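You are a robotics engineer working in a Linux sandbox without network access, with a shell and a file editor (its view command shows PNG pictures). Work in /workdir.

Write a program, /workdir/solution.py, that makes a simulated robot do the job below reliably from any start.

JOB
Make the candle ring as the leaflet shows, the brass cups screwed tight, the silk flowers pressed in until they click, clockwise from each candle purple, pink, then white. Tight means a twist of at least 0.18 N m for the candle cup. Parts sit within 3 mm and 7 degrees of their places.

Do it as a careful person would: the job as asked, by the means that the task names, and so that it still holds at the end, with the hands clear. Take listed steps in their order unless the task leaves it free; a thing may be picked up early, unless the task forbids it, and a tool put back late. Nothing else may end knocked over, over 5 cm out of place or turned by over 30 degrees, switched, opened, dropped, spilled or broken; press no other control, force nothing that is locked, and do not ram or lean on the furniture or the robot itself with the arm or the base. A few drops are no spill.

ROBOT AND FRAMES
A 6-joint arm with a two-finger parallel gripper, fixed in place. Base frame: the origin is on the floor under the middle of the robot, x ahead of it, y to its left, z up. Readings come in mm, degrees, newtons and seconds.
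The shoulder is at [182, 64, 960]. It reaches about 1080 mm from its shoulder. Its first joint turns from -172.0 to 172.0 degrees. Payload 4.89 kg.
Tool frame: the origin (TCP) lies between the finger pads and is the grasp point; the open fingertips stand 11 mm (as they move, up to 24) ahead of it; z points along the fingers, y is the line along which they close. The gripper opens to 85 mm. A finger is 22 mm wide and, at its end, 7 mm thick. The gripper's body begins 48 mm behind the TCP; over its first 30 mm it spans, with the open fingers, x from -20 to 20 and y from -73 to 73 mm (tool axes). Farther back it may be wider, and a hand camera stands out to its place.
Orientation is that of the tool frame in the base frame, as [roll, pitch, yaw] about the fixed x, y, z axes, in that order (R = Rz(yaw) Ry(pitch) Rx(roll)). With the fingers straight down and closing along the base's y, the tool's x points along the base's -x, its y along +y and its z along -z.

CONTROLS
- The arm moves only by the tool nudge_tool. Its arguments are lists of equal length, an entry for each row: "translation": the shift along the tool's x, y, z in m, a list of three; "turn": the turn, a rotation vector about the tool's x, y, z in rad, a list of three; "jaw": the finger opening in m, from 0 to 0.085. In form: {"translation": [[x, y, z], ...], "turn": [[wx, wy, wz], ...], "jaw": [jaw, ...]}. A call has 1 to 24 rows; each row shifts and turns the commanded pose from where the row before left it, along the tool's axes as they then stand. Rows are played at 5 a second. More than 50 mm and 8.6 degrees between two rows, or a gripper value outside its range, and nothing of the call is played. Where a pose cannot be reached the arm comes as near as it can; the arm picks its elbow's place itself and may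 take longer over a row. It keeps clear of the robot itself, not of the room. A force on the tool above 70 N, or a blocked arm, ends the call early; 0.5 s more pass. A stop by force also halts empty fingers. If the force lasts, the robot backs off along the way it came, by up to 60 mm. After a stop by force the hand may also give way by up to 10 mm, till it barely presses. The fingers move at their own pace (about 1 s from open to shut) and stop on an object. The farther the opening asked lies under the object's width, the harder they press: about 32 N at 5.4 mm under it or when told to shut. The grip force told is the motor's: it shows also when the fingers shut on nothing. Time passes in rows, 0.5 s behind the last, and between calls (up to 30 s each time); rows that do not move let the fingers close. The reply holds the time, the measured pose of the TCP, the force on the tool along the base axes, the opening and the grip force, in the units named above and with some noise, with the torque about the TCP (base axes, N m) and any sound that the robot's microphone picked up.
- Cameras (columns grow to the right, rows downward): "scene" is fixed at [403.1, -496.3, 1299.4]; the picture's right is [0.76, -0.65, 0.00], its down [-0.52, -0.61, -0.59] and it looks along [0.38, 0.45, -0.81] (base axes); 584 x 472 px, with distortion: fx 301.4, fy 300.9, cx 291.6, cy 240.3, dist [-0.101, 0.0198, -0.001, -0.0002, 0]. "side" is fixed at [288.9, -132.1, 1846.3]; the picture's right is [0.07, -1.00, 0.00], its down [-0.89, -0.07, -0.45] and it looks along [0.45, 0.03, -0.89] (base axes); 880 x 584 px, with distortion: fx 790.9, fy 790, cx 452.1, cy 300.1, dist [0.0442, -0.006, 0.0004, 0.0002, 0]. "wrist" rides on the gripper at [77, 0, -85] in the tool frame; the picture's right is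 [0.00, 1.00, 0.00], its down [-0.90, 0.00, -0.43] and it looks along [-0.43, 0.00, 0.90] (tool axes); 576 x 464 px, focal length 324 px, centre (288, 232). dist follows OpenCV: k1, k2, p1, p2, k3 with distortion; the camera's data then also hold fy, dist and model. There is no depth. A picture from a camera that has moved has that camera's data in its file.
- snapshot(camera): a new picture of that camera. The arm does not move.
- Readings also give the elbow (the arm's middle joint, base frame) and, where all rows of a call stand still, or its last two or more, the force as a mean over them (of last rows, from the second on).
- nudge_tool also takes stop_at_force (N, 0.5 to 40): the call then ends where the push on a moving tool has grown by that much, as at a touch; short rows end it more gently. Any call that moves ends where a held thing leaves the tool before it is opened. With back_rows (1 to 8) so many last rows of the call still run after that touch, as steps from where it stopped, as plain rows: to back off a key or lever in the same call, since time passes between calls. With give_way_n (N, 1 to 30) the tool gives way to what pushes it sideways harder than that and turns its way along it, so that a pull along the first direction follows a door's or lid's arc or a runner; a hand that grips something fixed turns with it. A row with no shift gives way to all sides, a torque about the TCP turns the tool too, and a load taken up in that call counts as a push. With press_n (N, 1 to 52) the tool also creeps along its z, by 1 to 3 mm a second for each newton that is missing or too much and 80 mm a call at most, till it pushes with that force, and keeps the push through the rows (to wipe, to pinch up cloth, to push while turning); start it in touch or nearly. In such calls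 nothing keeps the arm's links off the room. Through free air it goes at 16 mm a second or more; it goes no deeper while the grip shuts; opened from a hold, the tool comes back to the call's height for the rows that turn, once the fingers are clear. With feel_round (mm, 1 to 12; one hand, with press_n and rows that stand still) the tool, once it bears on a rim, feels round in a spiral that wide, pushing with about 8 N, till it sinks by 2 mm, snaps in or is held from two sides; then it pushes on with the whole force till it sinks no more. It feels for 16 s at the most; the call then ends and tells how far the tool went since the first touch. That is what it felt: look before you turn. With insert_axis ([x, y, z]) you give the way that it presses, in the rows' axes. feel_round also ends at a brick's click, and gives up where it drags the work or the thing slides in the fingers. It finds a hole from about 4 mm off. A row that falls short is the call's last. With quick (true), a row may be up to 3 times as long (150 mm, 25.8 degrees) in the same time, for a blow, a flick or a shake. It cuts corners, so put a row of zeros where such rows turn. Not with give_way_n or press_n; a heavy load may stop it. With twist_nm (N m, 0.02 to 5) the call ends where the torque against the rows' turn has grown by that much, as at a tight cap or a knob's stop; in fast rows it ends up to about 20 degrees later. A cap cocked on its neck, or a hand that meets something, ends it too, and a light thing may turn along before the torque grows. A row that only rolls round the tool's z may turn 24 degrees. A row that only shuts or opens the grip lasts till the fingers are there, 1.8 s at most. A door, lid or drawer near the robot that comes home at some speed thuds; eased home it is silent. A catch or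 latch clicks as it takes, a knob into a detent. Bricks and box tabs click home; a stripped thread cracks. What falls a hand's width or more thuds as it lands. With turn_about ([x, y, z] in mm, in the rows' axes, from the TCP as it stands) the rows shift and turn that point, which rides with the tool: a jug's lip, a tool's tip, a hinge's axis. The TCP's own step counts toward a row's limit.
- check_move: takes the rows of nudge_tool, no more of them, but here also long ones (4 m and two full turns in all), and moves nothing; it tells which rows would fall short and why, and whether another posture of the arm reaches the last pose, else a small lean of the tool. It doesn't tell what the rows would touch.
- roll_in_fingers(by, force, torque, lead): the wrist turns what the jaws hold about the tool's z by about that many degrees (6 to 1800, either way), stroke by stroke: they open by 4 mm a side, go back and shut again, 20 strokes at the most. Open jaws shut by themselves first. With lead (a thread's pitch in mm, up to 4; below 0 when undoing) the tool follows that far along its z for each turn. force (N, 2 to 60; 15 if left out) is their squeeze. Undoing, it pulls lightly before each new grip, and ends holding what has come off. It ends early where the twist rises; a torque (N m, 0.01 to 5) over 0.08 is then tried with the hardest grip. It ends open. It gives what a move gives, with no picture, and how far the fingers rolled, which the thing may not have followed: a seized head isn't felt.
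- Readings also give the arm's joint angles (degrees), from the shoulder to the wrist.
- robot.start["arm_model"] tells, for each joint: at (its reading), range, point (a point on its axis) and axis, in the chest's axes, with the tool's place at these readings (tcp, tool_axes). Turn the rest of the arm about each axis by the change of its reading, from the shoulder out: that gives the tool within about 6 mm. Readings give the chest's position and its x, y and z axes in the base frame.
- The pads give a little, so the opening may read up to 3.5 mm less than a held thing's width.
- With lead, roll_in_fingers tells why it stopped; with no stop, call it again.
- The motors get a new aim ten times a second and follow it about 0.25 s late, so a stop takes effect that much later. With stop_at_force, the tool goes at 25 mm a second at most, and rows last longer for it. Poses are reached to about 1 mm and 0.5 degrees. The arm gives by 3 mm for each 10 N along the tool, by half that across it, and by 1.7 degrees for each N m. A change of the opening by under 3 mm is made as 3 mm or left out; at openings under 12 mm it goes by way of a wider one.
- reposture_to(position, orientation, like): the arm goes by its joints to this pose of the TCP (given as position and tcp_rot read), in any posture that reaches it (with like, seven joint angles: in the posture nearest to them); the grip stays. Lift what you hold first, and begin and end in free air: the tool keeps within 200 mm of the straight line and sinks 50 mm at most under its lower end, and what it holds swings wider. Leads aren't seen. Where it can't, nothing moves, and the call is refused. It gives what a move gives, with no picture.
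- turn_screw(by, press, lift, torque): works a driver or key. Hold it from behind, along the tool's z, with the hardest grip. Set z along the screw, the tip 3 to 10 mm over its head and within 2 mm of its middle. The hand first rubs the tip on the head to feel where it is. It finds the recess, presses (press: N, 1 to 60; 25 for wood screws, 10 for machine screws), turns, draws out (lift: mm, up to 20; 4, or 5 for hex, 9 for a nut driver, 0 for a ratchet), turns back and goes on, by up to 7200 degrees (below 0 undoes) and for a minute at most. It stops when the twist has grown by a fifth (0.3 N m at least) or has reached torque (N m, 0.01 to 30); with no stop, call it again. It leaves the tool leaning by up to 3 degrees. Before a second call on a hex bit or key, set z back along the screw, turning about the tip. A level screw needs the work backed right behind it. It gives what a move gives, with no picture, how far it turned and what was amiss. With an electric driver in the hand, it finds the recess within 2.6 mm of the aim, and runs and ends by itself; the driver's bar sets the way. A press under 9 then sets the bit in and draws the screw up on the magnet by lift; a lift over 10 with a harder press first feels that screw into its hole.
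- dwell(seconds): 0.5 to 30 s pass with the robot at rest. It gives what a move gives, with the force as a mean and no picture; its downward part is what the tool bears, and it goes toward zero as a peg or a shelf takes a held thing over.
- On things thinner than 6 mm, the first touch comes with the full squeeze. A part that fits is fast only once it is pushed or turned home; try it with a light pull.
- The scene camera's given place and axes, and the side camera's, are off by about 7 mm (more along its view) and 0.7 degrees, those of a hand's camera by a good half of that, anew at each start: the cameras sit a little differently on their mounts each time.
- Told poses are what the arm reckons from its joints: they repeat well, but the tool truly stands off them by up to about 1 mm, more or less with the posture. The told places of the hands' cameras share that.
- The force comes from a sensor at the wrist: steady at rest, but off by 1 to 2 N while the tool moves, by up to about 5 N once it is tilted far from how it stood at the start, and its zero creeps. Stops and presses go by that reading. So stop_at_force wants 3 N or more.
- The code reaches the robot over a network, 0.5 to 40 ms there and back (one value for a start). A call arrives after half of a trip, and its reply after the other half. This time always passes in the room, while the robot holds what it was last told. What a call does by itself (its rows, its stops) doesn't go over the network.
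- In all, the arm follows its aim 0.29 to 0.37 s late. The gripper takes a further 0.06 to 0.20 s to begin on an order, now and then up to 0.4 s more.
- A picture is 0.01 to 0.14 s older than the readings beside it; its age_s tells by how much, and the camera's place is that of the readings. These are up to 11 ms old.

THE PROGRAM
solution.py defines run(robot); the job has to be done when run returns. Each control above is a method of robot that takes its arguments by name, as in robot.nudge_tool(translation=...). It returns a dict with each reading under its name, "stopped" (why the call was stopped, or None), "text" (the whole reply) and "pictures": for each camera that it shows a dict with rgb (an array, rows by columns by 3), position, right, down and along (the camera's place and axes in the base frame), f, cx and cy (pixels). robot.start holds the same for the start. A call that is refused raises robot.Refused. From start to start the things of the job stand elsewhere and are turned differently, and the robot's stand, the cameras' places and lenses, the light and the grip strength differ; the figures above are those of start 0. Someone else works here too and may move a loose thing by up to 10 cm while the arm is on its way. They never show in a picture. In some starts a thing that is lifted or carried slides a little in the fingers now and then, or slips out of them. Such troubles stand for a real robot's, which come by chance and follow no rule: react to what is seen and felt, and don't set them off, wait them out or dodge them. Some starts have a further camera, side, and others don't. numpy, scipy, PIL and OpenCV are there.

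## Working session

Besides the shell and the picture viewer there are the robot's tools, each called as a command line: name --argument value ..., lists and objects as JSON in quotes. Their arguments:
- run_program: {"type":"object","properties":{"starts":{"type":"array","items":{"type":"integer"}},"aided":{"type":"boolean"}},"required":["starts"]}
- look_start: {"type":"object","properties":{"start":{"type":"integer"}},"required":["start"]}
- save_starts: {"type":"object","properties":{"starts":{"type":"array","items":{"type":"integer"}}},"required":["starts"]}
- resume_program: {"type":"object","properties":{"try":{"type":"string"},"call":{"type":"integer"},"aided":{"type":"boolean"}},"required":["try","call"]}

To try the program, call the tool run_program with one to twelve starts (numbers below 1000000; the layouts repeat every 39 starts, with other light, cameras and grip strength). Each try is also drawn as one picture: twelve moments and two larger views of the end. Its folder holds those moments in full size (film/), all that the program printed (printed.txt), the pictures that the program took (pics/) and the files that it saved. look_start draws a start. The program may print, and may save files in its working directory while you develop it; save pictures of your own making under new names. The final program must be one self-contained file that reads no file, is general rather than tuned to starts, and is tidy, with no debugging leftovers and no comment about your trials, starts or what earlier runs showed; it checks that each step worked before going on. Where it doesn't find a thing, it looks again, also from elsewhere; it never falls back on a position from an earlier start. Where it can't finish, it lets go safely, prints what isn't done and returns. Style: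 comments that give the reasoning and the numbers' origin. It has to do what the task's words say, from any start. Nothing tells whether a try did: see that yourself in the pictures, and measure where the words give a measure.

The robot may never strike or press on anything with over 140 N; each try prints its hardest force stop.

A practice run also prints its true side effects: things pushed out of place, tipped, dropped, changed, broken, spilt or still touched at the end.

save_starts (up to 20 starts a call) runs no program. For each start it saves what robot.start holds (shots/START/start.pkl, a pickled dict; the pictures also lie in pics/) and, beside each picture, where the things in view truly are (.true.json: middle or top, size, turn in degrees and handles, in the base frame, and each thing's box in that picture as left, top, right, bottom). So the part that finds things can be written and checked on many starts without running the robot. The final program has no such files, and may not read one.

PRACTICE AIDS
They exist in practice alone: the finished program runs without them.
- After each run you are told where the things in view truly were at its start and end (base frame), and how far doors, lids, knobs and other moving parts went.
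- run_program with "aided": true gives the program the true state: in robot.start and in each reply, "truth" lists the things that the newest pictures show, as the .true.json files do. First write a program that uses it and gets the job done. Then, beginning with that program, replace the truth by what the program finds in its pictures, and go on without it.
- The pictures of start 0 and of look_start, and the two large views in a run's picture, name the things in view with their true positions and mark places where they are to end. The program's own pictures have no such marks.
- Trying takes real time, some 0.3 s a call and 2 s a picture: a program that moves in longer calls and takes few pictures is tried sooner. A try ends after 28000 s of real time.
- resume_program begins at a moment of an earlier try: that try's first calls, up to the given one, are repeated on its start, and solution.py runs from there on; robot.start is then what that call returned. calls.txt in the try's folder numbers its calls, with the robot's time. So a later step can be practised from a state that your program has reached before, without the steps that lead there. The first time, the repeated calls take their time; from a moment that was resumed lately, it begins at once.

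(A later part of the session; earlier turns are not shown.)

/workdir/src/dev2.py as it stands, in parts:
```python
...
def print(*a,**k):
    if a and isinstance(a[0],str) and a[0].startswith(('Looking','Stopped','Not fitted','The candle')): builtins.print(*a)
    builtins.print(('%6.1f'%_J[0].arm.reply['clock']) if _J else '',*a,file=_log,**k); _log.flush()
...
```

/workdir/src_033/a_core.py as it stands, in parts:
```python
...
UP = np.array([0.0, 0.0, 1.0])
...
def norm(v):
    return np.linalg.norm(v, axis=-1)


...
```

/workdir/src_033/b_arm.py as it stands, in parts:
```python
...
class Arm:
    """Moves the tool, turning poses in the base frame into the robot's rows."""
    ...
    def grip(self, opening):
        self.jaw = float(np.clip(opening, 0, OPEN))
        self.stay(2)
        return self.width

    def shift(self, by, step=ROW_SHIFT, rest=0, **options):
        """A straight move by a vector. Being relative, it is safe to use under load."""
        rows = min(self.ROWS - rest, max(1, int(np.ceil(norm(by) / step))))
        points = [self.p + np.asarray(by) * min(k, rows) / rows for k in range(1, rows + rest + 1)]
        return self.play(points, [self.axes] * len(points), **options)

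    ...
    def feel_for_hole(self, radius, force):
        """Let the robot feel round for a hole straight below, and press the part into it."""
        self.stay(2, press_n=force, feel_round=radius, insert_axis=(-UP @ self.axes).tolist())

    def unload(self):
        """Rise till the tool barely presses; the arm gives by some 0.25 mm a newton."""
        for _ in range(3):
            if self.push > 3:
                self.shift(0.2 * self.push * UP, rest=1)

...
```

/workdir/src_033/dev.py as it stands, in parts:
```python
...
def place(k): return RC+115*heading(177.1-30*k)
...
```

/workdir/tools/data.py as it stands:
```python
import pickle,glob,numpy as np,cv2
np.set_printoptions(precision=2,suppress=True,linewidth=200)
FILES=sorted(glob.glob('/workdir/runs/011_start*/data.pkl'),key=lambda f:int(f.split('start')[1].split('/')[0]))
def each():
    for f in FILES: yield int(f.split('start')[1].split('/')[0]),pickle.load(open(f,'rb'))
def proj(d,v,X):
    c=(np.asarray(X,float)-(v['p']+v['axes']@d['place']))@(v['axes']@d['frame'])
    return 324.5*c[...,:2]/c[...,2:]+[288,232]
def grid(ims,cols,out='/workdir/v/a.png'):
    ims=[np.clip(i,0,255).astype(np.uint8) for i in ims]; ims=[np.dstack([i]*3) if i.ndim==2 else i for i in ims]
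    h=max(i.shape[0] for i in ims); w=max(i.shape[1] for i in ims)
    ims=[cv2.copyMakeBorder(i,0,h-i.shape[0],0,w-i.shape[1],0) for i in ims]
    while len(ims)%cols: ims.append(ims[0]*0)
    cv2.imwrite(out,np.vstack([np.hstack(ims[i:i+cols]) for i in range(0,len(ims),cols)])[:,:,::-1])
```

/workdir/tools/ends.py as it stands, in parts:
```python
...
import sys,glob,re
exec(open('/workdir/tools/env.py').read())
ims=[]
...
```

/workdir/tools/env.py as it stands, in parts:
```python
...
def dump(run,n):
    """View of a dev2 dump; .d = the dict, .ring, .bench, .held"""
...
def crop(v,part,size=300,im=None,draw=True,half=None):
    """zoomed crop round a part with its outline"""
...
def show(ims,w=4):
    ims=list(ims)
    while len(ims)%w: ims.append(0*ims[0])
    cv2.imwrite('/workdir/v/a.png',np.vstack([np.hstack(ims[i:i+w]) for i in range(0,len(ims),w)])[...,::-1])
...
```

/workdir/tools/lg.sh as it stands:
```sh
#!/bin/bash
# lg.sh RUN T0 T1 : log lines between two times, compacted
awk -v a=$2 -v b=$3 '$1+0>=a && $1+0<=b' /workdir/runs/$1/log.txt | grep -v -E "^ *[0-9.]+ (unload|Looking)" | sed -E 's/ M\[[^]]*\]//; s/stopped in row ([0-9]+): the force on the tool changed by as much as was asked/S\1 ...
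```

```bash
cd /workdir; grep SHORT runs/036_start99/log.txt runs/036_start101/log.txt | sed -E 's/from q.*rows/rows/' | cut -c1-900; grep -c SHORT runs/03[01]_*/log.txt runs/02[3478]_*/log.txt | grep -v ':0'; cat > /tmp/v.py <<'E'
exec(open('tools/env.py').read())
ims=[]
for run,ns in (('036_start99',(84,85)),('036_start101',(104,105))):
    for n in ns:
        v=dump(run,n); im=(v.rgb*1.25).clip(0,255).astype(np.uint8); cv2.putText(im,f'{run} V{n}',(5,20),0,.6,(255,0,0),2); ims.append(im)
show(ims,2)
E
python /tmp/v.py
```

```text
runs/036_start99/log.txt:1165.1 SHORT rows 5 [857.  -50.5 818.3] F[0.3, 3.2, -12.4] M[-0.8, -0.94, 0.05] w54.0 [] clock: 1165.1 | position: [857.0, -50.5, 818.3] | tcp_rot: [176.6, 28.9, 73.1] | ft_force: [0.3, 3.2, -12.4] | moment: [-0.8, -0.94, 0.05] | width: 54.0 | grip_force: 34.5 | joint angles: [-4.8, 55.9, 0.0, 58.7, 111.9, 118.9, 101.9] | elbow: [410.8, -23.1, 1198.0] | joints allow a turn about the tool's z of: [70.0, -270.0] | chest position: [0.3, 0.2, 959.9] | chest axes: [[1.0, 0.0, -0.0003], [0.0, 1.0, 0.0], [0.0003, 0.0, 1.0]]
runs/036_start101/log.txt:1318.2 SHORT rows 5 [846.   12.3 819.8] F[-1.9, -0.3, -9.1] M[0.84, -0.42, 0.17] w51.2 [] clock: 1318.2 | position: [846.0, 12.3, 819.8] | tcp_rot: [174.5, 30.0, 159.4] | ft_force: [-1.9, -0.3, -9.1] | moment: [0.84, -0.42, 0.17] | width: 51.2 | grip_force: 32.5 | joint angles: [-8.8, 44.4, 0.0, 92.4, 167.2, 90.5, 10.2] | elbow: [355.0, -38.0, 1264.0] | joints allow a turn about the tool's z of: [160.0, -180.0] | chest position: [0.0, 0.0, 960.1] | chest axes: [[1.0, 0.0, -0.0002], [0.0, 1.0, 0.0], [0.0002, 0.0, 1.0]]
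runs/036_start101/log.txt:1689.4 SHORT rows 5 [ 869.9 -143.   845. ] F[1.2, 2.0, -1.4] M[-0.02, 0.05, 0.1] w48.4 [] clock: 1689.4 | position: [869.9, -143.0, 845.0] | tcp_rot: [175.2, 53.8, -93.7] | ft_force: [1.2, 2.0, -1.4] | moment: [-0.02, 0.05, 0.1] | width: 48.4 | grip_force: 36.5 | joint angles: [-31.2, 72.5, 0.0, 23.4, 58.7, 47.6, -134.8] | elbow: [409.8, -204.0, 1087.9] | joints allow a turn about the tool's z of: [310.0, -40.0] | chest position: [0.0, -0.1, 960.2] | chest axes: [[1.0, 0.0, 0.0], [0.0, 1.0, 0.0], [0.0, 0.0, 1.0]]
runs/023_start71/log.txt:1
runs/023_start72/log.txt:1
runs/024_start1015/log.txt:2
runs/024_start1020/log.txt:1
runs/024_start1045/log.txt:2
runs/024_start1046/log.txt:1
runs/024_start1047/log.txt:1
runs/027_start1020/log.txt:2
```

View /workdir/v/a.png

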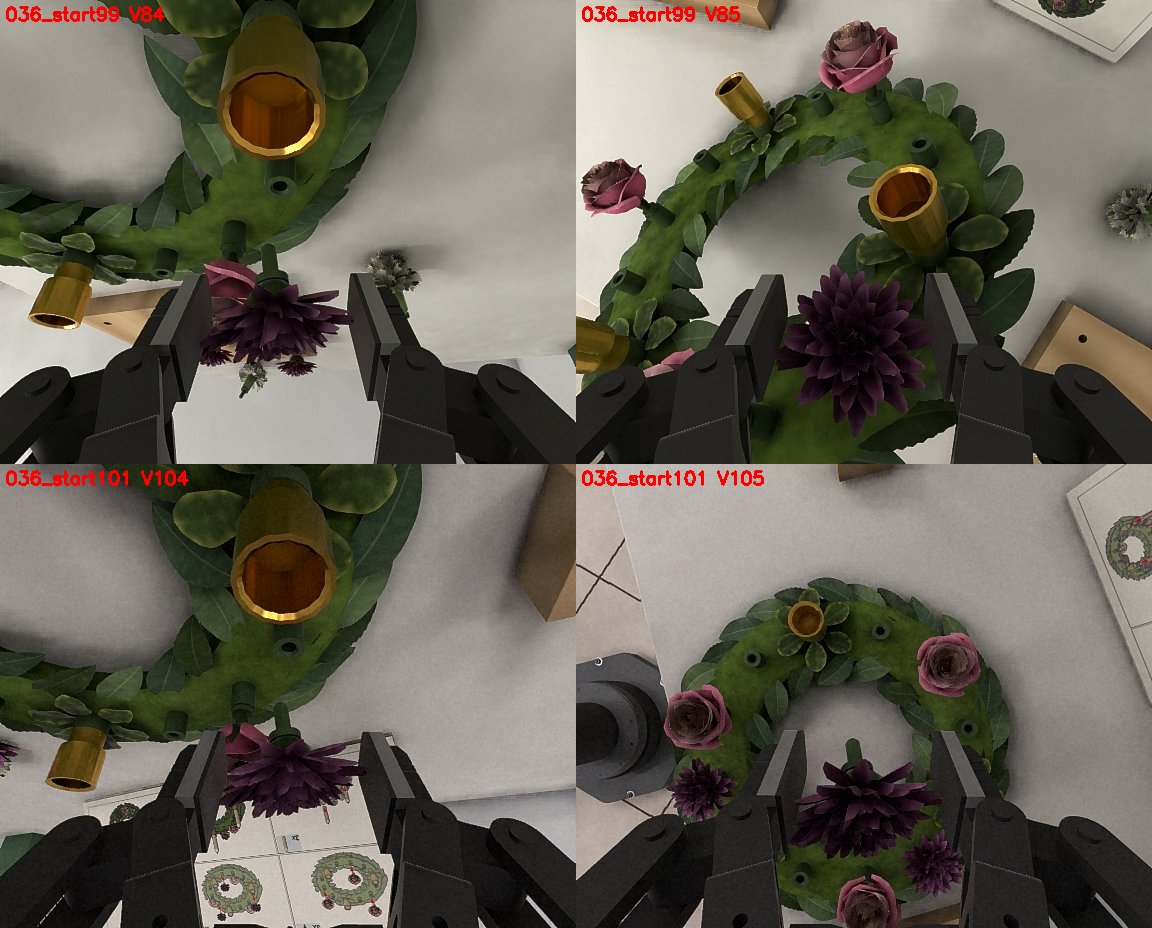

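```bash
cd /workdir && cat > /tmp/t.py <<'E'
import re,glob,collections
rows=[]
for d in sorted(glob.glob('runs/03[016]_start*')):
    L=open(d+'/log.txt').read().split('\n'); cur=None
    for l in L:
        m=re.search(r'hover \(<(pink|purple|white) \[[^]]*\] t0.0 y0> 46.00 \) -> <S \S+ \[\s*(\S+)\s+(\S+)\s+(\S+?)\s*\]',l)
        if m: cur=dict(run=d[5:],t=l.split()[0],kind=m[1],z=float(m[4]),ev=[]); continue
        if cur is None: continue
        m=re.search(r'(touch|feel_for_hole) \((.*?)\) (-> \w+ )?\[\s*(\S+)\s+(\S+)\s+(\S+?)\s*\] F\[(.*?)\](.*)',l)
        if m:
            F=[float(x) for x in m[7].split(',')]
            tag='feel' if m[1][0]=='f' else 't'+m[2].split(']')[1].split()[0]
            w=re.search(r'first touch: \[(.*?)\]',l)
            cur['ev'].append((tag,round(float(m[6])-cur['z'],1),'snap' in m[8],round((F[0]**2+F[1]**2)**.5),round(F[2]),w[1] if w else ''))
        m=re.search(r'insert \(.*-> (\w+)',l)
        if m: cur['ok']=m[1]; rows.append(cur); cur=None
C=collections.Counter((r['kind'],' '.join(e[0]+'*'*e[2] for e in r['ev']),r['ok']) for r in rows)
for k,v in sorted(C.items()): print(v,k)
import numpy as np
for kind in ('pink','purple','white'):
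    z=[r['ev'][0][1] for r in rows if r['kind']==kind and r['ev']]; print(kind,'first stop over seat',np.histogram(z,[-5,0,2,4,6,8,10,12,14,16,20])[0])
for r in rows:
    if r['ok']!='True' or len(r['ev'])>2: print(r['run'],r['t'],r['kind'],r['ok'],r['ev'])
E
python /tmp/t.py | cut -c1-260; grep -h "feel_for_hole" runs/036_start99/log.txt | cut -c1-330 | head -4
```

```text
58 ('pink', 't3.50 feel*', 'True')
2 ('pink', 't3.50*', 'True')
2 ('purple', 't3.50 feel t26 t38', 'False')
57 ('purple', 't3.50 feel*', 'True')
3 ('purple', 't3.50*', 'True')
1 ('white', 't3.50 feel', 'False')
1 ('white', 't3.50 feel t26', 'False')
1 ('white', 't3.50 feel t26 t38', 'False')
59 ('white', 't3.50 feel*', 'True')
1 ('white', 't3.50*', 'True')
pink first stop over seat [ 0 22  5  1  5  0 13 14  0  0]
purple first stop over seat [ 0 22 15  2  2  3 10  8  0  0]
white first stop over seat [ 1 16  8  3  3  1  8 17  6  0]
030_start1036 1346.6 white False [('t3.50', 14.9, False, 2, 0, ''), ('feel', 2.0, False, 1, 0, '0.4, 0.5, -12.4'), ('t26', 1.9, False, 1, 0, ''), ('t38', 1.0, False, 3, 0, '')]
036_start101 1294.1 purple False [('t3.50', 13.2, False, 1, 2, ''), ('feel', -0.2, False, 1, 2, '0.2, 1.8, -13.2'), ('t26', -0.4, False, 4, 23, ''), ('t38', -10.4, False, 8, 32, '')]
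036_start101 1663.2 white False [('t3.50', 14.6, False, 2, 0, ''), ('feel', -1.9, False, 3, 1, '0.3, -1.4, -16.3'), ('t26', -4.4, False, 6, 20, '')]
036_start101 1718.4 white False [('t3.50', -3.5, False, 2, -1, ''), ('feel', -4.9, False, 2, 1, '0.6, 3.2, -0.3')]
036_start99 1141.2 purple False [('t3.50', 12.6, False, 2, 0, ''), ('feel', 1.3, False, 1, -1, '3.1, 0.8, -11.4'), ('t26', -0.6, False, 12, 20, ''), ('t38', -5.2, False, 20, 41, '')]
 822.7 feel_for_hole (4 9) -> None [694.9 101.5 816.6] F[-3.3, 0.5, 0.4] M[-0.23, -0.11, 0.03] w27.9 ['the tool went since the first touch: [-1.7, -0.3, -0.1]', 'stopped in row 2: it sank and bears again, or is held from two sides'] 
 995.7 feel_for_hole (3 18) -> None [ 810.3 -103.9  814.3] F[2.0, -0.9, -2.8] M[0.15, 0.14, -0.01] w48.3 ['the tool went since the first touch: [0.9, 0.9, -11.9]', 'heard: snap', 'stopped in row 2: it sank and bears again, or is held from two sides'] 
1036.4 feel_for_hole (3 18) -> None [637.3  -4.4 812.8] F[0.0, -0.5, 0.1] M[0.19, -0.09, -0.02] w50.0 ['the tool went since the first touch: [-0.2, 1.2, -13.3]', 'heard: snap', 'stopped in row 2: it sank and bears again, or is held from two sides'] 
1099.6 feel_for_hole (3 18) -> None [803.   99.6 813.6] F[2.9, -1.9, -0.5] M[0.56, 0.09, 0.09] w53.1 ['the tool went since the first touch: [-0.7, 2.2, -1.1]', 'heard: snap', 'stopped in row 2: it sank and bears again, or is held from two sides'] 
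```

```bash
cd /workdir && tools/lg.sh 036_start99 1170.1 1280 200 | grep -v -E "survey|hover|inspect"; echo; tools/lg.sh 036_start101 1325.5 1365 200 | grep -v -E "survey|hover|inspect"; cat > /tmp/v.py <<'E'
exec(open('tools/env.py').read())
ims=[]
for n in (93,94,95):
    v=dump('036_start99',n); p=[p for p in v.bench.parts if p.kind=='purple']; p=min(p,key=lambda p:norm(p.foot-v.ring.place(1)))
    ims.append(crop(v,p,400,im=v.rgb*1.4,draw=False,half=75))
show(ims,3)
E
python /tmp/v.py
```

```text
1171.5 reply [741.4 -15.7 965. ] F[0.3, -0.8, -1.5] w54.4 ['heard: thud, thud']
1187.6 touch ([ -0. -0. -48.] 3 2.00) -> True [663.4 236.6 776.9] F[-0.2, 1.1, -0.6] w54.4 ['S14'] 
1190.6 recover () 
1209.9 track (V88) -> True [737.7 37.8] 57.60 
1209.9 follow (V88) 
1221.6 fit (purple [659.24 240.78 759.7 ] (V93 V94)) -> ([0.76 0.72] <purple [682.3 236.8 740.8] t51.5 y166>) 
1227.4 recentre (<purple [682.3 236.8 740.8] t51.5 y166> (V95)) -> ([0.68] <purple [682.5 236.8 740.8] t51.5 y166>) 
1239.8 pick (<purple [682.3 236.8 740.8] t51.5 y166> <G sl30 w52 sk0 r0>) w50.8 held <purple [14.3 0. 35.2] t150.0 y-180> 
1243.7 track (V96 <purple [740.1 30.4 930.2] t55.1 y150>) -> True [738.2 37.7] 57.61 
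1243.7 gauge () -> 0.53 V96 held [14.6 0.4 35.3] ax [-29.9 0.7 -48.9] 
1257.2 track (V97 <purple [839.7 90.3 809.6] t0.0 y53>) -> True [738.2 38.1] 57.29 
1264.6 touch ([ -0. -0. -27.] 3.50 1.50) -> True [837. 93.5 812.7] F[0.7, 1.4, -1.4] w50.8 ['S11'] 
1268.3 reply [836.8 92.7 801.8] F[0.3, 1.8, -0.2] w50.8 ['went: [-0.4, -0.9, -1.2]', 'heard: snap', 'stopped in row 2: it sank and bears again, or is held from two sides']
1268.3 feel_for_hole (3 18) [836.8 92.7 801.8] F[0.3, 1.8, -0.2] w50.8 ['went: [-0.4, -0.9, -1.2]', 'heard: snap', 'stopped in row 2: it sank and bears again, or is held from two sides'] 
1268.3 insert (1 0) -> True 
1272.3 fit_part (purple 1) [1.9s]

1335.3 touch ([ -0. -0. -48.] 3 2.00) -> True [722.8 145.5 768. ] F[-0.8, -0.6, 0.7] w51.2 ['S23'] 
1336.2 feel_length () 
1342.7 track (V106 <purple [ 764.9 -131.1 929.6] t53.7 y-143>) -> True [ 756. -130.8] -32.38 
1342.7 gauge () -> 10.92 V106 held [-5.8 -6.8 32.5] ax [-12.5 8.8 -55.2] 
1351.7 track (V107 <purple [817.4 -33.4 809.8] t0.2 y-117>) -> True [ 756.6 -130.9] -32.09 
1357.4 touch ([ -0. -0. -27.] 3.50 1.50) -> True [809.6 -26.9 806.8] F[-0.7, 0.5, 0.2] w50.7 ['S12'] 
1362.3 reply [811.5 -27.3 792.9] F[-0.9, 0.3, 2.6] w50.7 ['went: [1.4, -0.6, -14.0]', 'heard: snap', 'stopped in row 2: it sank and bears again, or is held from two sides']
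1362.3 feel_for_hole (3 18) [811.5 -27.3 792.9] F[-0.9, 0.3, 2.6] w50.7 ['went: [1.4, -0.6, -14.0]', 'heard: snap', 'stopped in row 2: it sank and bears again, or is held from two sides'] 
1362.3 insert (9 0) -> True 
```

```bash
cd /workdir && awk '$2>1300 && $2<1326 {printf "%s:%s:%s ",$1,$2,substr($4,1,4)}' runs/036_start101/calls.txt; cat > src/x6.py <<'E'


def run(robot):
    arm = Arm(robot); arm.jaw = 0.0
    def say(tag): print(tag, arm.p.round(1), 'F', arm.force.round(1), 'M', arm.reply['moment'], 'w', arm.width, (arm.reply['stopped'] or '')[:40], [l for l in arm.reply['text'].splitlines() if l.startswith('heard')])
    def snap(name):
        r = robot.snapshot(camera='wrist'); cv2.imwrite(name + '.png', r['pictures']['wrist']['rgb'][..., ::-1])
    say('start'); snap('a')
    for k in range(7):
        arm.shift(3 * UP, rest=3); say('up')
    snap('b')
E
cat src/a_core.py src/b_arm.py src/x6.py > solution.py
```

```text
542:1302.5:nudg 543:1308.9:nudg 544:1312.0:nudg 545:1316.5:nudg 546:1318.2:nudg 547:1321.9:nudg 548:1325.4:nudg 549:1325.4:snap 
```

resume_program --try "036_start99" --call 462

```text
start 99: the program ran to its end; ended at 1167 s after 9 calls; force stops 0; side effects: cr chrysanthemum0 is still touched; picture: runs/037_start99/film.png
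truly, at the start (base frame, mm): moss ring middle [754.0, 0.0, 761.0], turned -90.0 degrees; leaf collar middle [626.0, 232.0, 746.0], turned -88.0 degrees; dinner candle middle [868.0, 375.0, 811.0], turned -76.0 degrees; leaf collar middle [603.0, 354.0, 746.0], turned 26.0 degrees; dinner candle middle [887.0, 298.0, 811.0], turned -76.0 degrees; leaf collar middle [667.0, 506.0, 746.0], turned 87.0 degrees; dinner candle middle [906.0, 220.0, 811.0], turned -76.0 degrees; candle cup middle [693.0, 339.0, 754.0], turned -139.0 degrees; candle cup middle [765.0, 513.0, 754.0], turned -116.0 degrees; candle cup middle [756.0, 300.0, 754.0], turned 44.0 degrees; silk chrysanthemum middle [611.0, -220.0, 767.0], turned -90.0 degrees; silk chrysanthemum middle [692.0, -302.0, 767.0], turned -90.0 degrees; silk chrysanthemum middle [774.0, -385.0, 767.0], turned -90.0 degrees; silk rose middle [568.0, -318.0, 771.0], turned -142.0 degrees; silk rose middle [872.0, -411.0, 771.0], turned 19.0 degrees; silk rose middle [775.0, -222.0, 777.0], turned -90.0 degrees
truly, at the end (base frame, mm): moss ring middle [752.0, 2.0, 761.0], turned -90.0 degrees; leaf collar middle [865.0, 2.0, 768.0], turned -103.0 degrees; dinner candle middle [868.0, 375.0, 811.0], turned -76.0 degrees; leaf collar middle [694.0, -98.0, 768.0], turned -17.0 degrees; dinner candle middle [887.0, 298.0, 811.0], turned -76.0 degrees; leaf collar middle [692.0, 101.0, 768.0], turned 58.0 degrees; dinner candle middle [906.0, 220.0, 811.0], turned -76.0 degrees; candle cup middle [866.0, 2.0, 792.0], turned -91.0 degrees; candle cup middle [693.0, 101.0, 792.0], turned 101.0 degrees; candle cup middle [693.0, -98.0, 792.0], turned 47.0 degrees; silk chrysanthemum middle [853.0, -55.0, 808.0], turned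 -151.0 degrees; silk chrysanthemum middle [693.0, -302.0, 767.0], turned -90.0 degrees; silk chrysanthemum middle [774.0, -385.0, 767.0], turned -90.0 degrees; silk rose middle [810.0, -97.0, 795.0], turned -19.0 degrees; silk rose middle [808.0, 103.0, 795.0], turned 35.0 degrees; silk rose middle [636.0, 0.0, 795.0], turned -120.0 degrees
start [854.7 -50.9 801.9] F [-0.1  1.6  7.1] M [-0.39, -0.09, 0.06] w 54.0 stopped in row 2: it sank and bears agai []
up [855.2 -50.8 804.7] F [-1.4  1.4 -2.1] M [-0.37, 0.04, 0.07] w 54.0  []
up [855.1 -50.7 807.6] F [ 0.4  2.2 -1.4] M [-0.44, 0.07, 0.07] w 54.0  []
up [855.2 -50.5 810.7] F [-0.1  2.  -1.6] M [-0.39, 0.0, 0.09] w 54.0  []
up [854.9 -50.5 813.3] F [ 0.2  2.2 -1.3] M [-0.41, 0.07, 0.06] w 54.0  []
up [855.  -50.5 816.5] F [-0.   2.2 -1.5] M [-0.41, 0.05, 0.06] w 54.0  []
up [855.2 -50.3 819.6] F [-0.4  2.1 -1.3] M [-0.4, -0.01, 0.09] w 54.0  []
up [854.9 -50.4 822.6] F [-0.2  2.1 -1.2] M [-0.37, -0.03, 0.08] w 54.0  []
```

```bash
cd /workdir && python - <<'E'
import cv2,numpy as np
ims=[cv2.resize(cv2.convertScaleAbs(cv2.imread(f'runs/037_start99/{n}.png')[150:400,160:410],alpha=1.7),None,fx=2.2,fy=2.2,interpolation=cv2.INTER_CUBIC) for n in 'ab']
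cv2.imwrite('v/a.png',np.hstack(ims))
E
```

```text
(no output)
```

View /workdir/v/a.png

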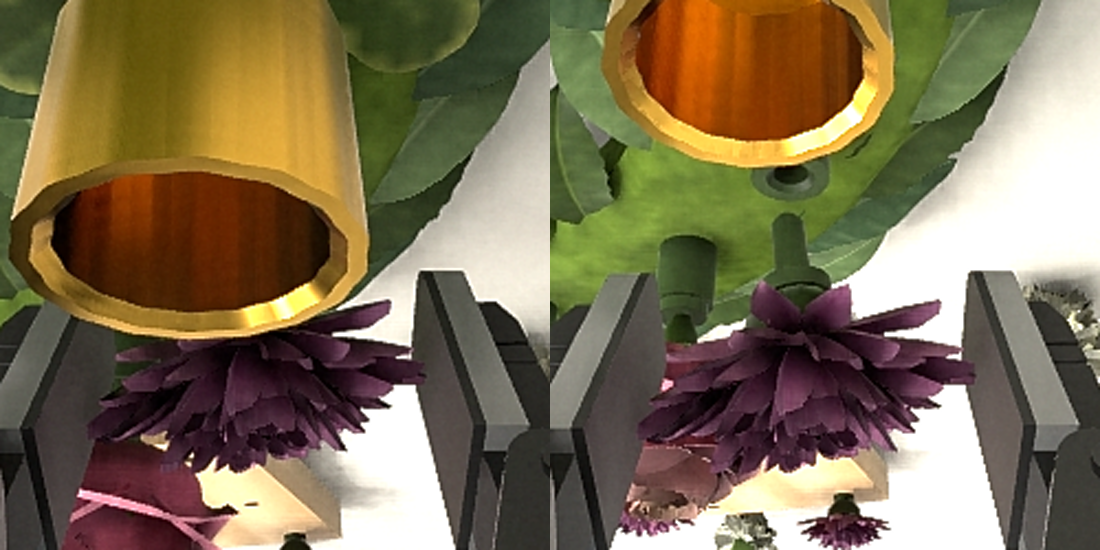

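```bash
cd /workdir && cat > src/x6.py <<'E'


def run(robot):
    arm = Arm(robot); arm.jaw = 0.0
    def say(tag): print(tag, arm.p.round(1), 'F', arm.force.round(1), 'M', arm.reply['moment'], 'w', arm.width, (arm.reply['stopped'] or '')[:40], [l for l in arm.reply['text'].splitlines() if l.startswith('heard')])
    def truth(r):
        print([(t['name'][5:9], t['centre'], t['tilt'], t['yaw']) for t in r['truth'] if 'chrys' in t['name'] and t['centre'][1] > -150 or 'ring' in t['name']])
    def snap(name):
        r = robot.snapshot(camera='wrist'); cv2.imwrite(name + '.png', r['pictures']['wrist']['rgb'][..., ::-1]); truth(robot.snapshot(camera='scene')); truth(r)
    say('start'); snap('a')
    arm.shift(1 * UP, rest=2); say('up'); snap('a')
    arm.grip(68); say('open')
    arm.shift(-45 * arm.axes[:, 2], 10); say('back'); snap('b')
E
cat src/a_core.py src/b_arm.py src/x6.py > solution.py
```

```text
(no output)
```

resume_program --try "036_start99" --call 462 --aided true

```text
start 99: the program ran to its end; ended at 1161 s after 9 calls; force stops 0; side effects: none; picture: runs/038_start99/film.png
truly, at the start (base frame, mm): moss ring middle [754.0, 0.0, 761.0], turned -90.0 degrees; leaf collar middle [626.0, 232.0, 746.0], turned -88.0 degrees; dinner candle middle [868.0, 375.0, 811.0], turned -76.0 degrees; leaf collar middle [603.0, 354.0, 746.0], turned 26.0 degrees; dinner candle middle [887.0, 298.0, 811.0], turned -76.0 degrees; leaf collar middle [667.0, 506.0, 746.0], turned 87.0 degrees; dinner candle middle [906.0, 220.0, 811.0], turned -76.0 degrees; candle cup middle [693.0, 339.0, 754.0], turned -139.0 degrees; candle cup middle [765.0, 513.0, 754.0], turned -116.0 degrees; candle cup middle [756.0, 300.0, 754.0], turned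 44.0 degrees; silk chrysanthemum middle [611.0, -220.0, 767.0], turned -90.0 degrees; silk chrysanthemum middle [692.0, -302.0, 767.0], turned -90.0 degrees; silk chrysanthemum middle [774.0, -385.0, 767.0], turned -90.0 degrees; silk rose middle [568.0, -318.0, 771.0], turned -142.0 degrees; silk rose middle [872.0, -411.0, 771.0], turned 19.0 degrees; silk rose middle [775.0, -222.0, 777.0], turned -90.0 degrees
truly, at the end (base frame, mm): moss ring middle [752.0, 2.0, 761.0], turned -90.0 degrees; leaf collar middle [865.0, 2.0, 768.0], turned -103.0 degrees; dinner candle middle [868.0, 375.0, 811.0], turned -76.0 degrees; leaf collar middle [694.0, -97.0, 768.0], turned -17.0 degrees; dinner candle middle [887.0, 298.0, 811.0], turned -76.0 degrees; leaf collar middle [692.0, 101.0, 768.0], turned 58.0 degrees; dinner candle middle [906.0, 220.0, 811.0], turned -76.0 degrees; candle cup middle [866.0, 2.0, 792.0], turned -91.0 degrees; candle cup middle [693.0, 101.0, 792.0], turned 101.0 degrees; candle cup middle [693.0, -98.0, 792.0], turned 47.0 degrees; silk chrysanthemum middle [851.0, -56.0, 787.0], turned -158.0 degrees; silk chrysanthemum middle [693.0, -302.0, 767.0], turned -90.0 degrees; silk chrysanthemum middle [774.0, -385.0, 767.0], turned -90.0 degrees; silk rose middle [810.0, -97.0, 795.0], turned -19.0 degrees; silk rose middle [808.0, 103.0, 795.0], turned 35.0 degrees; silk rose middle [636.0, 0.0, 795.0], turned -120.0 degrees
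start [854.7 -50.9 801.9] F [-0.1  1.6  7.1] M [-0.39, -0.09, 0.06] w 54.0 stopped in row 2: it sank and bears agai []
[('ring', [752.0, 2.0, 761.0], 0, -90.0), ('chry', [853.0, -55.0, 787.0], 7, -151.0)]
[('ring', [752.0, 2.0, 761.0], 0, -90.0), ('chry', [853.0, -55.0, 787.0], 7, -151.0)]
up [854.7 -51.1 802.1] F [-0.9  1.2 -1.5] M [-0.38, -0.02, 0.05] w 54.0  []
[('ring', [752.0, 2.0, 761.0], 0, -90.0), ('chry', [853.0, -56.0, 788.0], 7, -151.0)]
[('ring', [752.0, 2.0, 761.0], 0, -90.0), ('chry', [853.0, -56.0, 788.0], 7, -151.0)]
open [854.9 -50.6 802.9] F [ 0.1  1.8 -1.2] M [-0.42, 0.15, 0.03] w 68.0  []
back [859.7 -29.5 842. ] F [-0.1  1.7 -1.3] M [-0.33, 0.01, 0.06] w 68.0  []
[('ring', [752.0, 2.0, 761.0], 0, -90.0), ('chry', [851.0, -56.0, 787.0], 0, -158.0)]
[('ring', [752.0, 2.0, 761.0], 0, -90.0), ('chry', [851.0, -56.0, 787.0], 0, -158.0)]
```

```bash
cd /workdir; cat > src/x6.py <<'E'


def run(robot):
    arm = Arm(robot); arm.jaw = 0.0; arm.tare = -1.3
    def say(tag):
        t = [(t['name'][5:9], t['centre'], t['tilt']) for t in robot.snapshot(camera='scene')['truth'] if 'chrys' in t['name'] and norm(np.array(t['centre']) - arm.p) < 50 or 'ring' in t['name']]
        print(tag, arm.p.round(1), 'Fz %.1f' % arm.force[2], 'w', arm.width, arm.clicked, t)
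    say('start')
    for k in range(3):
        arm.unload(); say('unload')
        arm.shift(12 * UP, 6, rest=2); say('up')
        if arm.push > -4.5: break
        arm.shift(-12 * UP, 3); say('down')
        arm.grip(67); say('open'); arm.grip(0); say('shut')
        arm.feel_for_hole(1, 18); say('feel')
        if arm.clicked: break
    arm.unload(); arm.grip(67); arm.shift(-45 * arm.axes[:, 2], 10); say('back')
E
cat src/a_core.py src/b_arm.py src/x6.py > solution.py
```

```text
(no output)
```

resume_program --try "036_start99" --call 464 --aided true

```text
start 99: the program ran to its end; ended at 1182 s after 19 calls; force stops 0; side effects: none; picture: runs/039_start99/film.png
truly, at the start (base frame, mm): moss ring middle [754.0, 0.0, 761.0], turned -90.0 degrees; leaf collar middle [626.0, 232.0, 746.0], turned -88.0 degrees; dinner candle middle [868.0, 375.0, 811.0], turned -76.0 degrees; leaf collar middle [603.0, 354.0, 746.0], turned 26.0 degrees; dinner candle middle [887.0, 298.0, 811.0], turned -76.0 degrees; leaf collar middle [667.0, 506.0, 746.0], turned 87.0 degrees; dinner candle middle [906.0, 220.0, 811.0], turned -76.0 degrees; candle cup middle [693.0, 339.0, 754.0], turned -139.0 degrees; candle cup middle [765.0, 513.0, 754.0], turned -116.0 degrees; candle cup middle [756.0, 300.0, 754.0], turned 44.0 degrees; silk chrysanthemum middle [611.0, -220.0, 767.0], turned -90.0 degrees; silk chrysanthemum middle [692.0, -302.0, 767.0], turned -90.0 degrees; silk chrysanthemum middle [774.0, -385.0, 767.0], turned -90.0 degrees; silk rose middle [568.0, -318.0, 771.0], turned -142.0 degrees; silk rose middle [872.0, -411.0, 771.0], turned 19.0 degrees; silk rose middle [775.0, -222.0, 777.0], turned -90.0 degrees
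truly, at the end (base frame, mm): moss ring middle [753.0, 2.0, 761.0], turned -90.0 degrees; leaf collar middle [866.0, 2.0, 768.0], turned -103.0 degrees; dinner candle middle [868.0, 375.0, 811.0], turned -76.0 degrees; leaf collar middle [695.0, -98.0, 768.0], turned -17.0 degrees; dinner candle middle [887.0, 298.0, 811.0], turned -76.0 degrees; leaf collar middle [693.0, 100.0, 768.0], turned 58.0 degrees; dinner candle middle [906.0, 220.0, 811.0], turned -76.0 degrees; candle cup middle [867.0, 2.0, 792.0], turned -90.0 degrees; candle cup middle [694.0, 101.0, 792.0], turned 101.0 degrees; candle cup middle [695.0, -99.0, 792.0], turned 47.0 degrees; silk chrysanthemum middle [853.0, -56.0, 785.0], turned -155.0 degrees; silk chrysanthemum middle [693.0, -302.0, 767.0], turned -90.0 degrees; silk chrysanthemum middle [774.0, -385.0, 767.0], turned -90.0 degrees; silk rose middle [811.0, -97.0, 795.0], turned -19.0 degrees; silk rose middle [809.0, 103.0, 795.0], turned 35.0 degrees; silk rose middle [637.0, -1.0, 795.0], turned -120.0 degrees
start [854.6 -50.2 795.4] Fz 40.9 w 54.0 False [('ring', [752.0, 2.0, 761.0], 0), ('chry', [853.0, -55.0, 786.0], 6)]
unload [854.6 -50.6 795.3] Fz 8.6 w 54.0 False [('ring', [752.0, 2.0, 761.0], 0), ('chry', [853.0, -56.0, 786.0], 6)]
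up [855.7 -50.3 799.6] Fz -8.7 w 54.0 False [('ring', [753.0, 2.0, 763.0], 1), ('chry', [854.0, -56.0, 790.0], 6)]
down [855.9 -50.7 795.9] Fz 8.0 w 54.0 False [('ring', [753.0, 2.0, 761.0], 0), ('chry', [854.0, -56.0, 786.0], 6)]
open [855.7 -50.7 795.6] Fz 0.4 w 67.2 False [('ring', [753.0, 2.0, 761.0], 0), ('chry', [853.0, -56.0, 787.0], 0)]
shut [854.4 -49.7 796.4] Fz 1.9 w 54.4 False [('ring', [753.0, 2.0, 761.0], 0), ('chry', [853.0, -56.0, 786.0], 1)]
feel [853.5 -49.4 795.3] Fz 8.5 w 54.4 True [('ring', [753.0, 2.0, 761.0], 0), ('chry', [853.0, -56.0, 785.0], 0)]
back [857.9 -27.7 836. ] Fz -1.4 w 67.2 True [('ring', [753.0, 2.0, 761.0], 0)]
```

resume_program --try "036_start101" --call 545 --aided true

```text
start 101: the program ran to its end; ended at 1353 s after 24 calls; force stops 0; side effects: none; picture: runs/040_start101/film.png
truly, at the start (base frame, mm): moss ring middle [792.0, -91.0, 761.0], turned 0.0 degrees; leaf collar middle [663.0, 296.0, 746.0], turned 175.0 degrees; dinner candle middle [846.0, 313.0, 811.0], turned -90.0 degrees; leaf collar middle [645.0, 161.0, 746.0], turned 62.0 degrees; dinner candle middle [846.0, 233.0, 811.0], turned -90.0 degrees; leaf collar middle [1016.0, 161.0, 746.0], turned 29.0 degrees; dinner candle middle [845.0, 153.0, 811.0], turned -90.0 degrees; candle cup middle [805.0, 429.0, 754.0], turned 167.0 degrees; candle cup middle [736.0, 258.0, 754.0], turned -82.0 degrees; candle cup middle [725.0, 380.0, 754.0], turned 14.0 degrees; silk chrysanthemum middle [664.0, -338.0, 767.0], turned -88.0 degrees; silk chrysanthemum middle [623.0, -539.0, 761.0], turned 164.0 degrees; silk chrysanthemum middle [956.0, -438.0, 761.0], turned -25.0 degrees; silk rose middle [668.0, -421.0, 777.0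], turned -88.0 degrees; silk rose middle [883.0, -590.0, 771.0], turned 2.0 degrees; silk rose middle [829.0, -333.0, 777.0], turned -88.0 degrees
truly, at the end (base frame, mm): moss ring middle [791.0, -92.0, 761.0], turned -1.0 degrees; leaf collar middle [692.0, -150.0, 768.0], turned 136.0 degrees; dinner candle middle [846.0, 313.0, 811.0], turned -90.0 degrees; leaf collar middle [891.0, -153.0, 768.0], turned 41.0 degrees; dinner candle middle [846.0, 233.0, 811.0], turned -90.0 degrees; leaf collar middle [792.0, 22.0, 768.0], turned 21.0 degrees; dinner candle middle [845.0, 153.0, 811.0], turned -90.0 degrees; candle cup middle [793.0, 22.0, 792.0], turned -69.0 degrees; candle cup middle [890.0, -152.0, 792.0], turned 108.0 degrees; candle cup middle [691.0, -150.0, 792.0], turned -168.0 degrees; silk chrysanthemum middle [850.0, 7.0, 787.0], turned -43.0 degrees; silk chrysanthemum middle [848.0, -194.0, 785.0], turned -175.0 degrees; silk chrysanthemum middle [676.0, -93.0, 785.0], turned 122.0 degrees; silk rose middle [790.0, -210.0, 795.0], turned -129.0 degrees; silk rose middle [893.0, -37.0, 795.0], turned -44.0 degrees; silk rose middle [694.0, -34.0, 795.0], turned -38.0 degrees
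start [845.2  15.2 790.9] Fz 31.5 w 51.5 False [('ring', [791.0, -89.0, 761.0], 0), ('chry', [850.0, 11.0, 786.0], 7)]
unload [844.9  15.3 791.1] Fz 8.4 w 51.2 False [('ring', [791.0, -89.0, 761.0], 0), ('chry', [850.0, 11.0, 786.0], 7)]
up [845.1  12.6 797. ] Fz -8.2 w 51.2 False [('ring', [791.0, -91.0, 764.0], 1), ('chry', [850.0, 8.0, 791.0], 6)]
down [845.7  12.6 793.2] Fz 5.6 w 51.2 False [('ring', [791.0, -92.0, 761.0], 0), ('chry', [851.0, 8.0, 788.0], 7)]
open [845.8  12.6 793.6] Fz 0.8 w 67.2 False [('ring', [791.0, -92.0, 761.0], 0), ('chry', [850.0, 7.0, 787.0], 0)]
shut [845.6  11.5 794.3] Fz 2.4 w 50.7 False [('ring', [791.0, -92.0, 761.0], 0), ('chry', [851.0, 7.0, 787.0], 5)]
feel [845.4  11.7 792.5] Fz 8.6 w 50.7 False [('ring', [791.0, -92.0, 761.0], 0), ('chry', [851.0, 8.0, 786.0], 6)]
unload [845.9  11.5 793.3] Fz 2.9 w 50.7 False [('ring', [791.0, -92.0, 761.0], 0), ('chry', [851.0, 8.0, 787.0], 6)]
up [845.7  12.1 804.5] Fz 0.3 w 50.7 False [('ring', [791.0, -92.0, 761.0], 0), ('chry', [851.0, 8.0, 798.0], 6)]
back [824.   17.5 843.3] Fz 0.3 w 66.9 False [('ring', [791.0, -92.0, 761.0], 0)]
```

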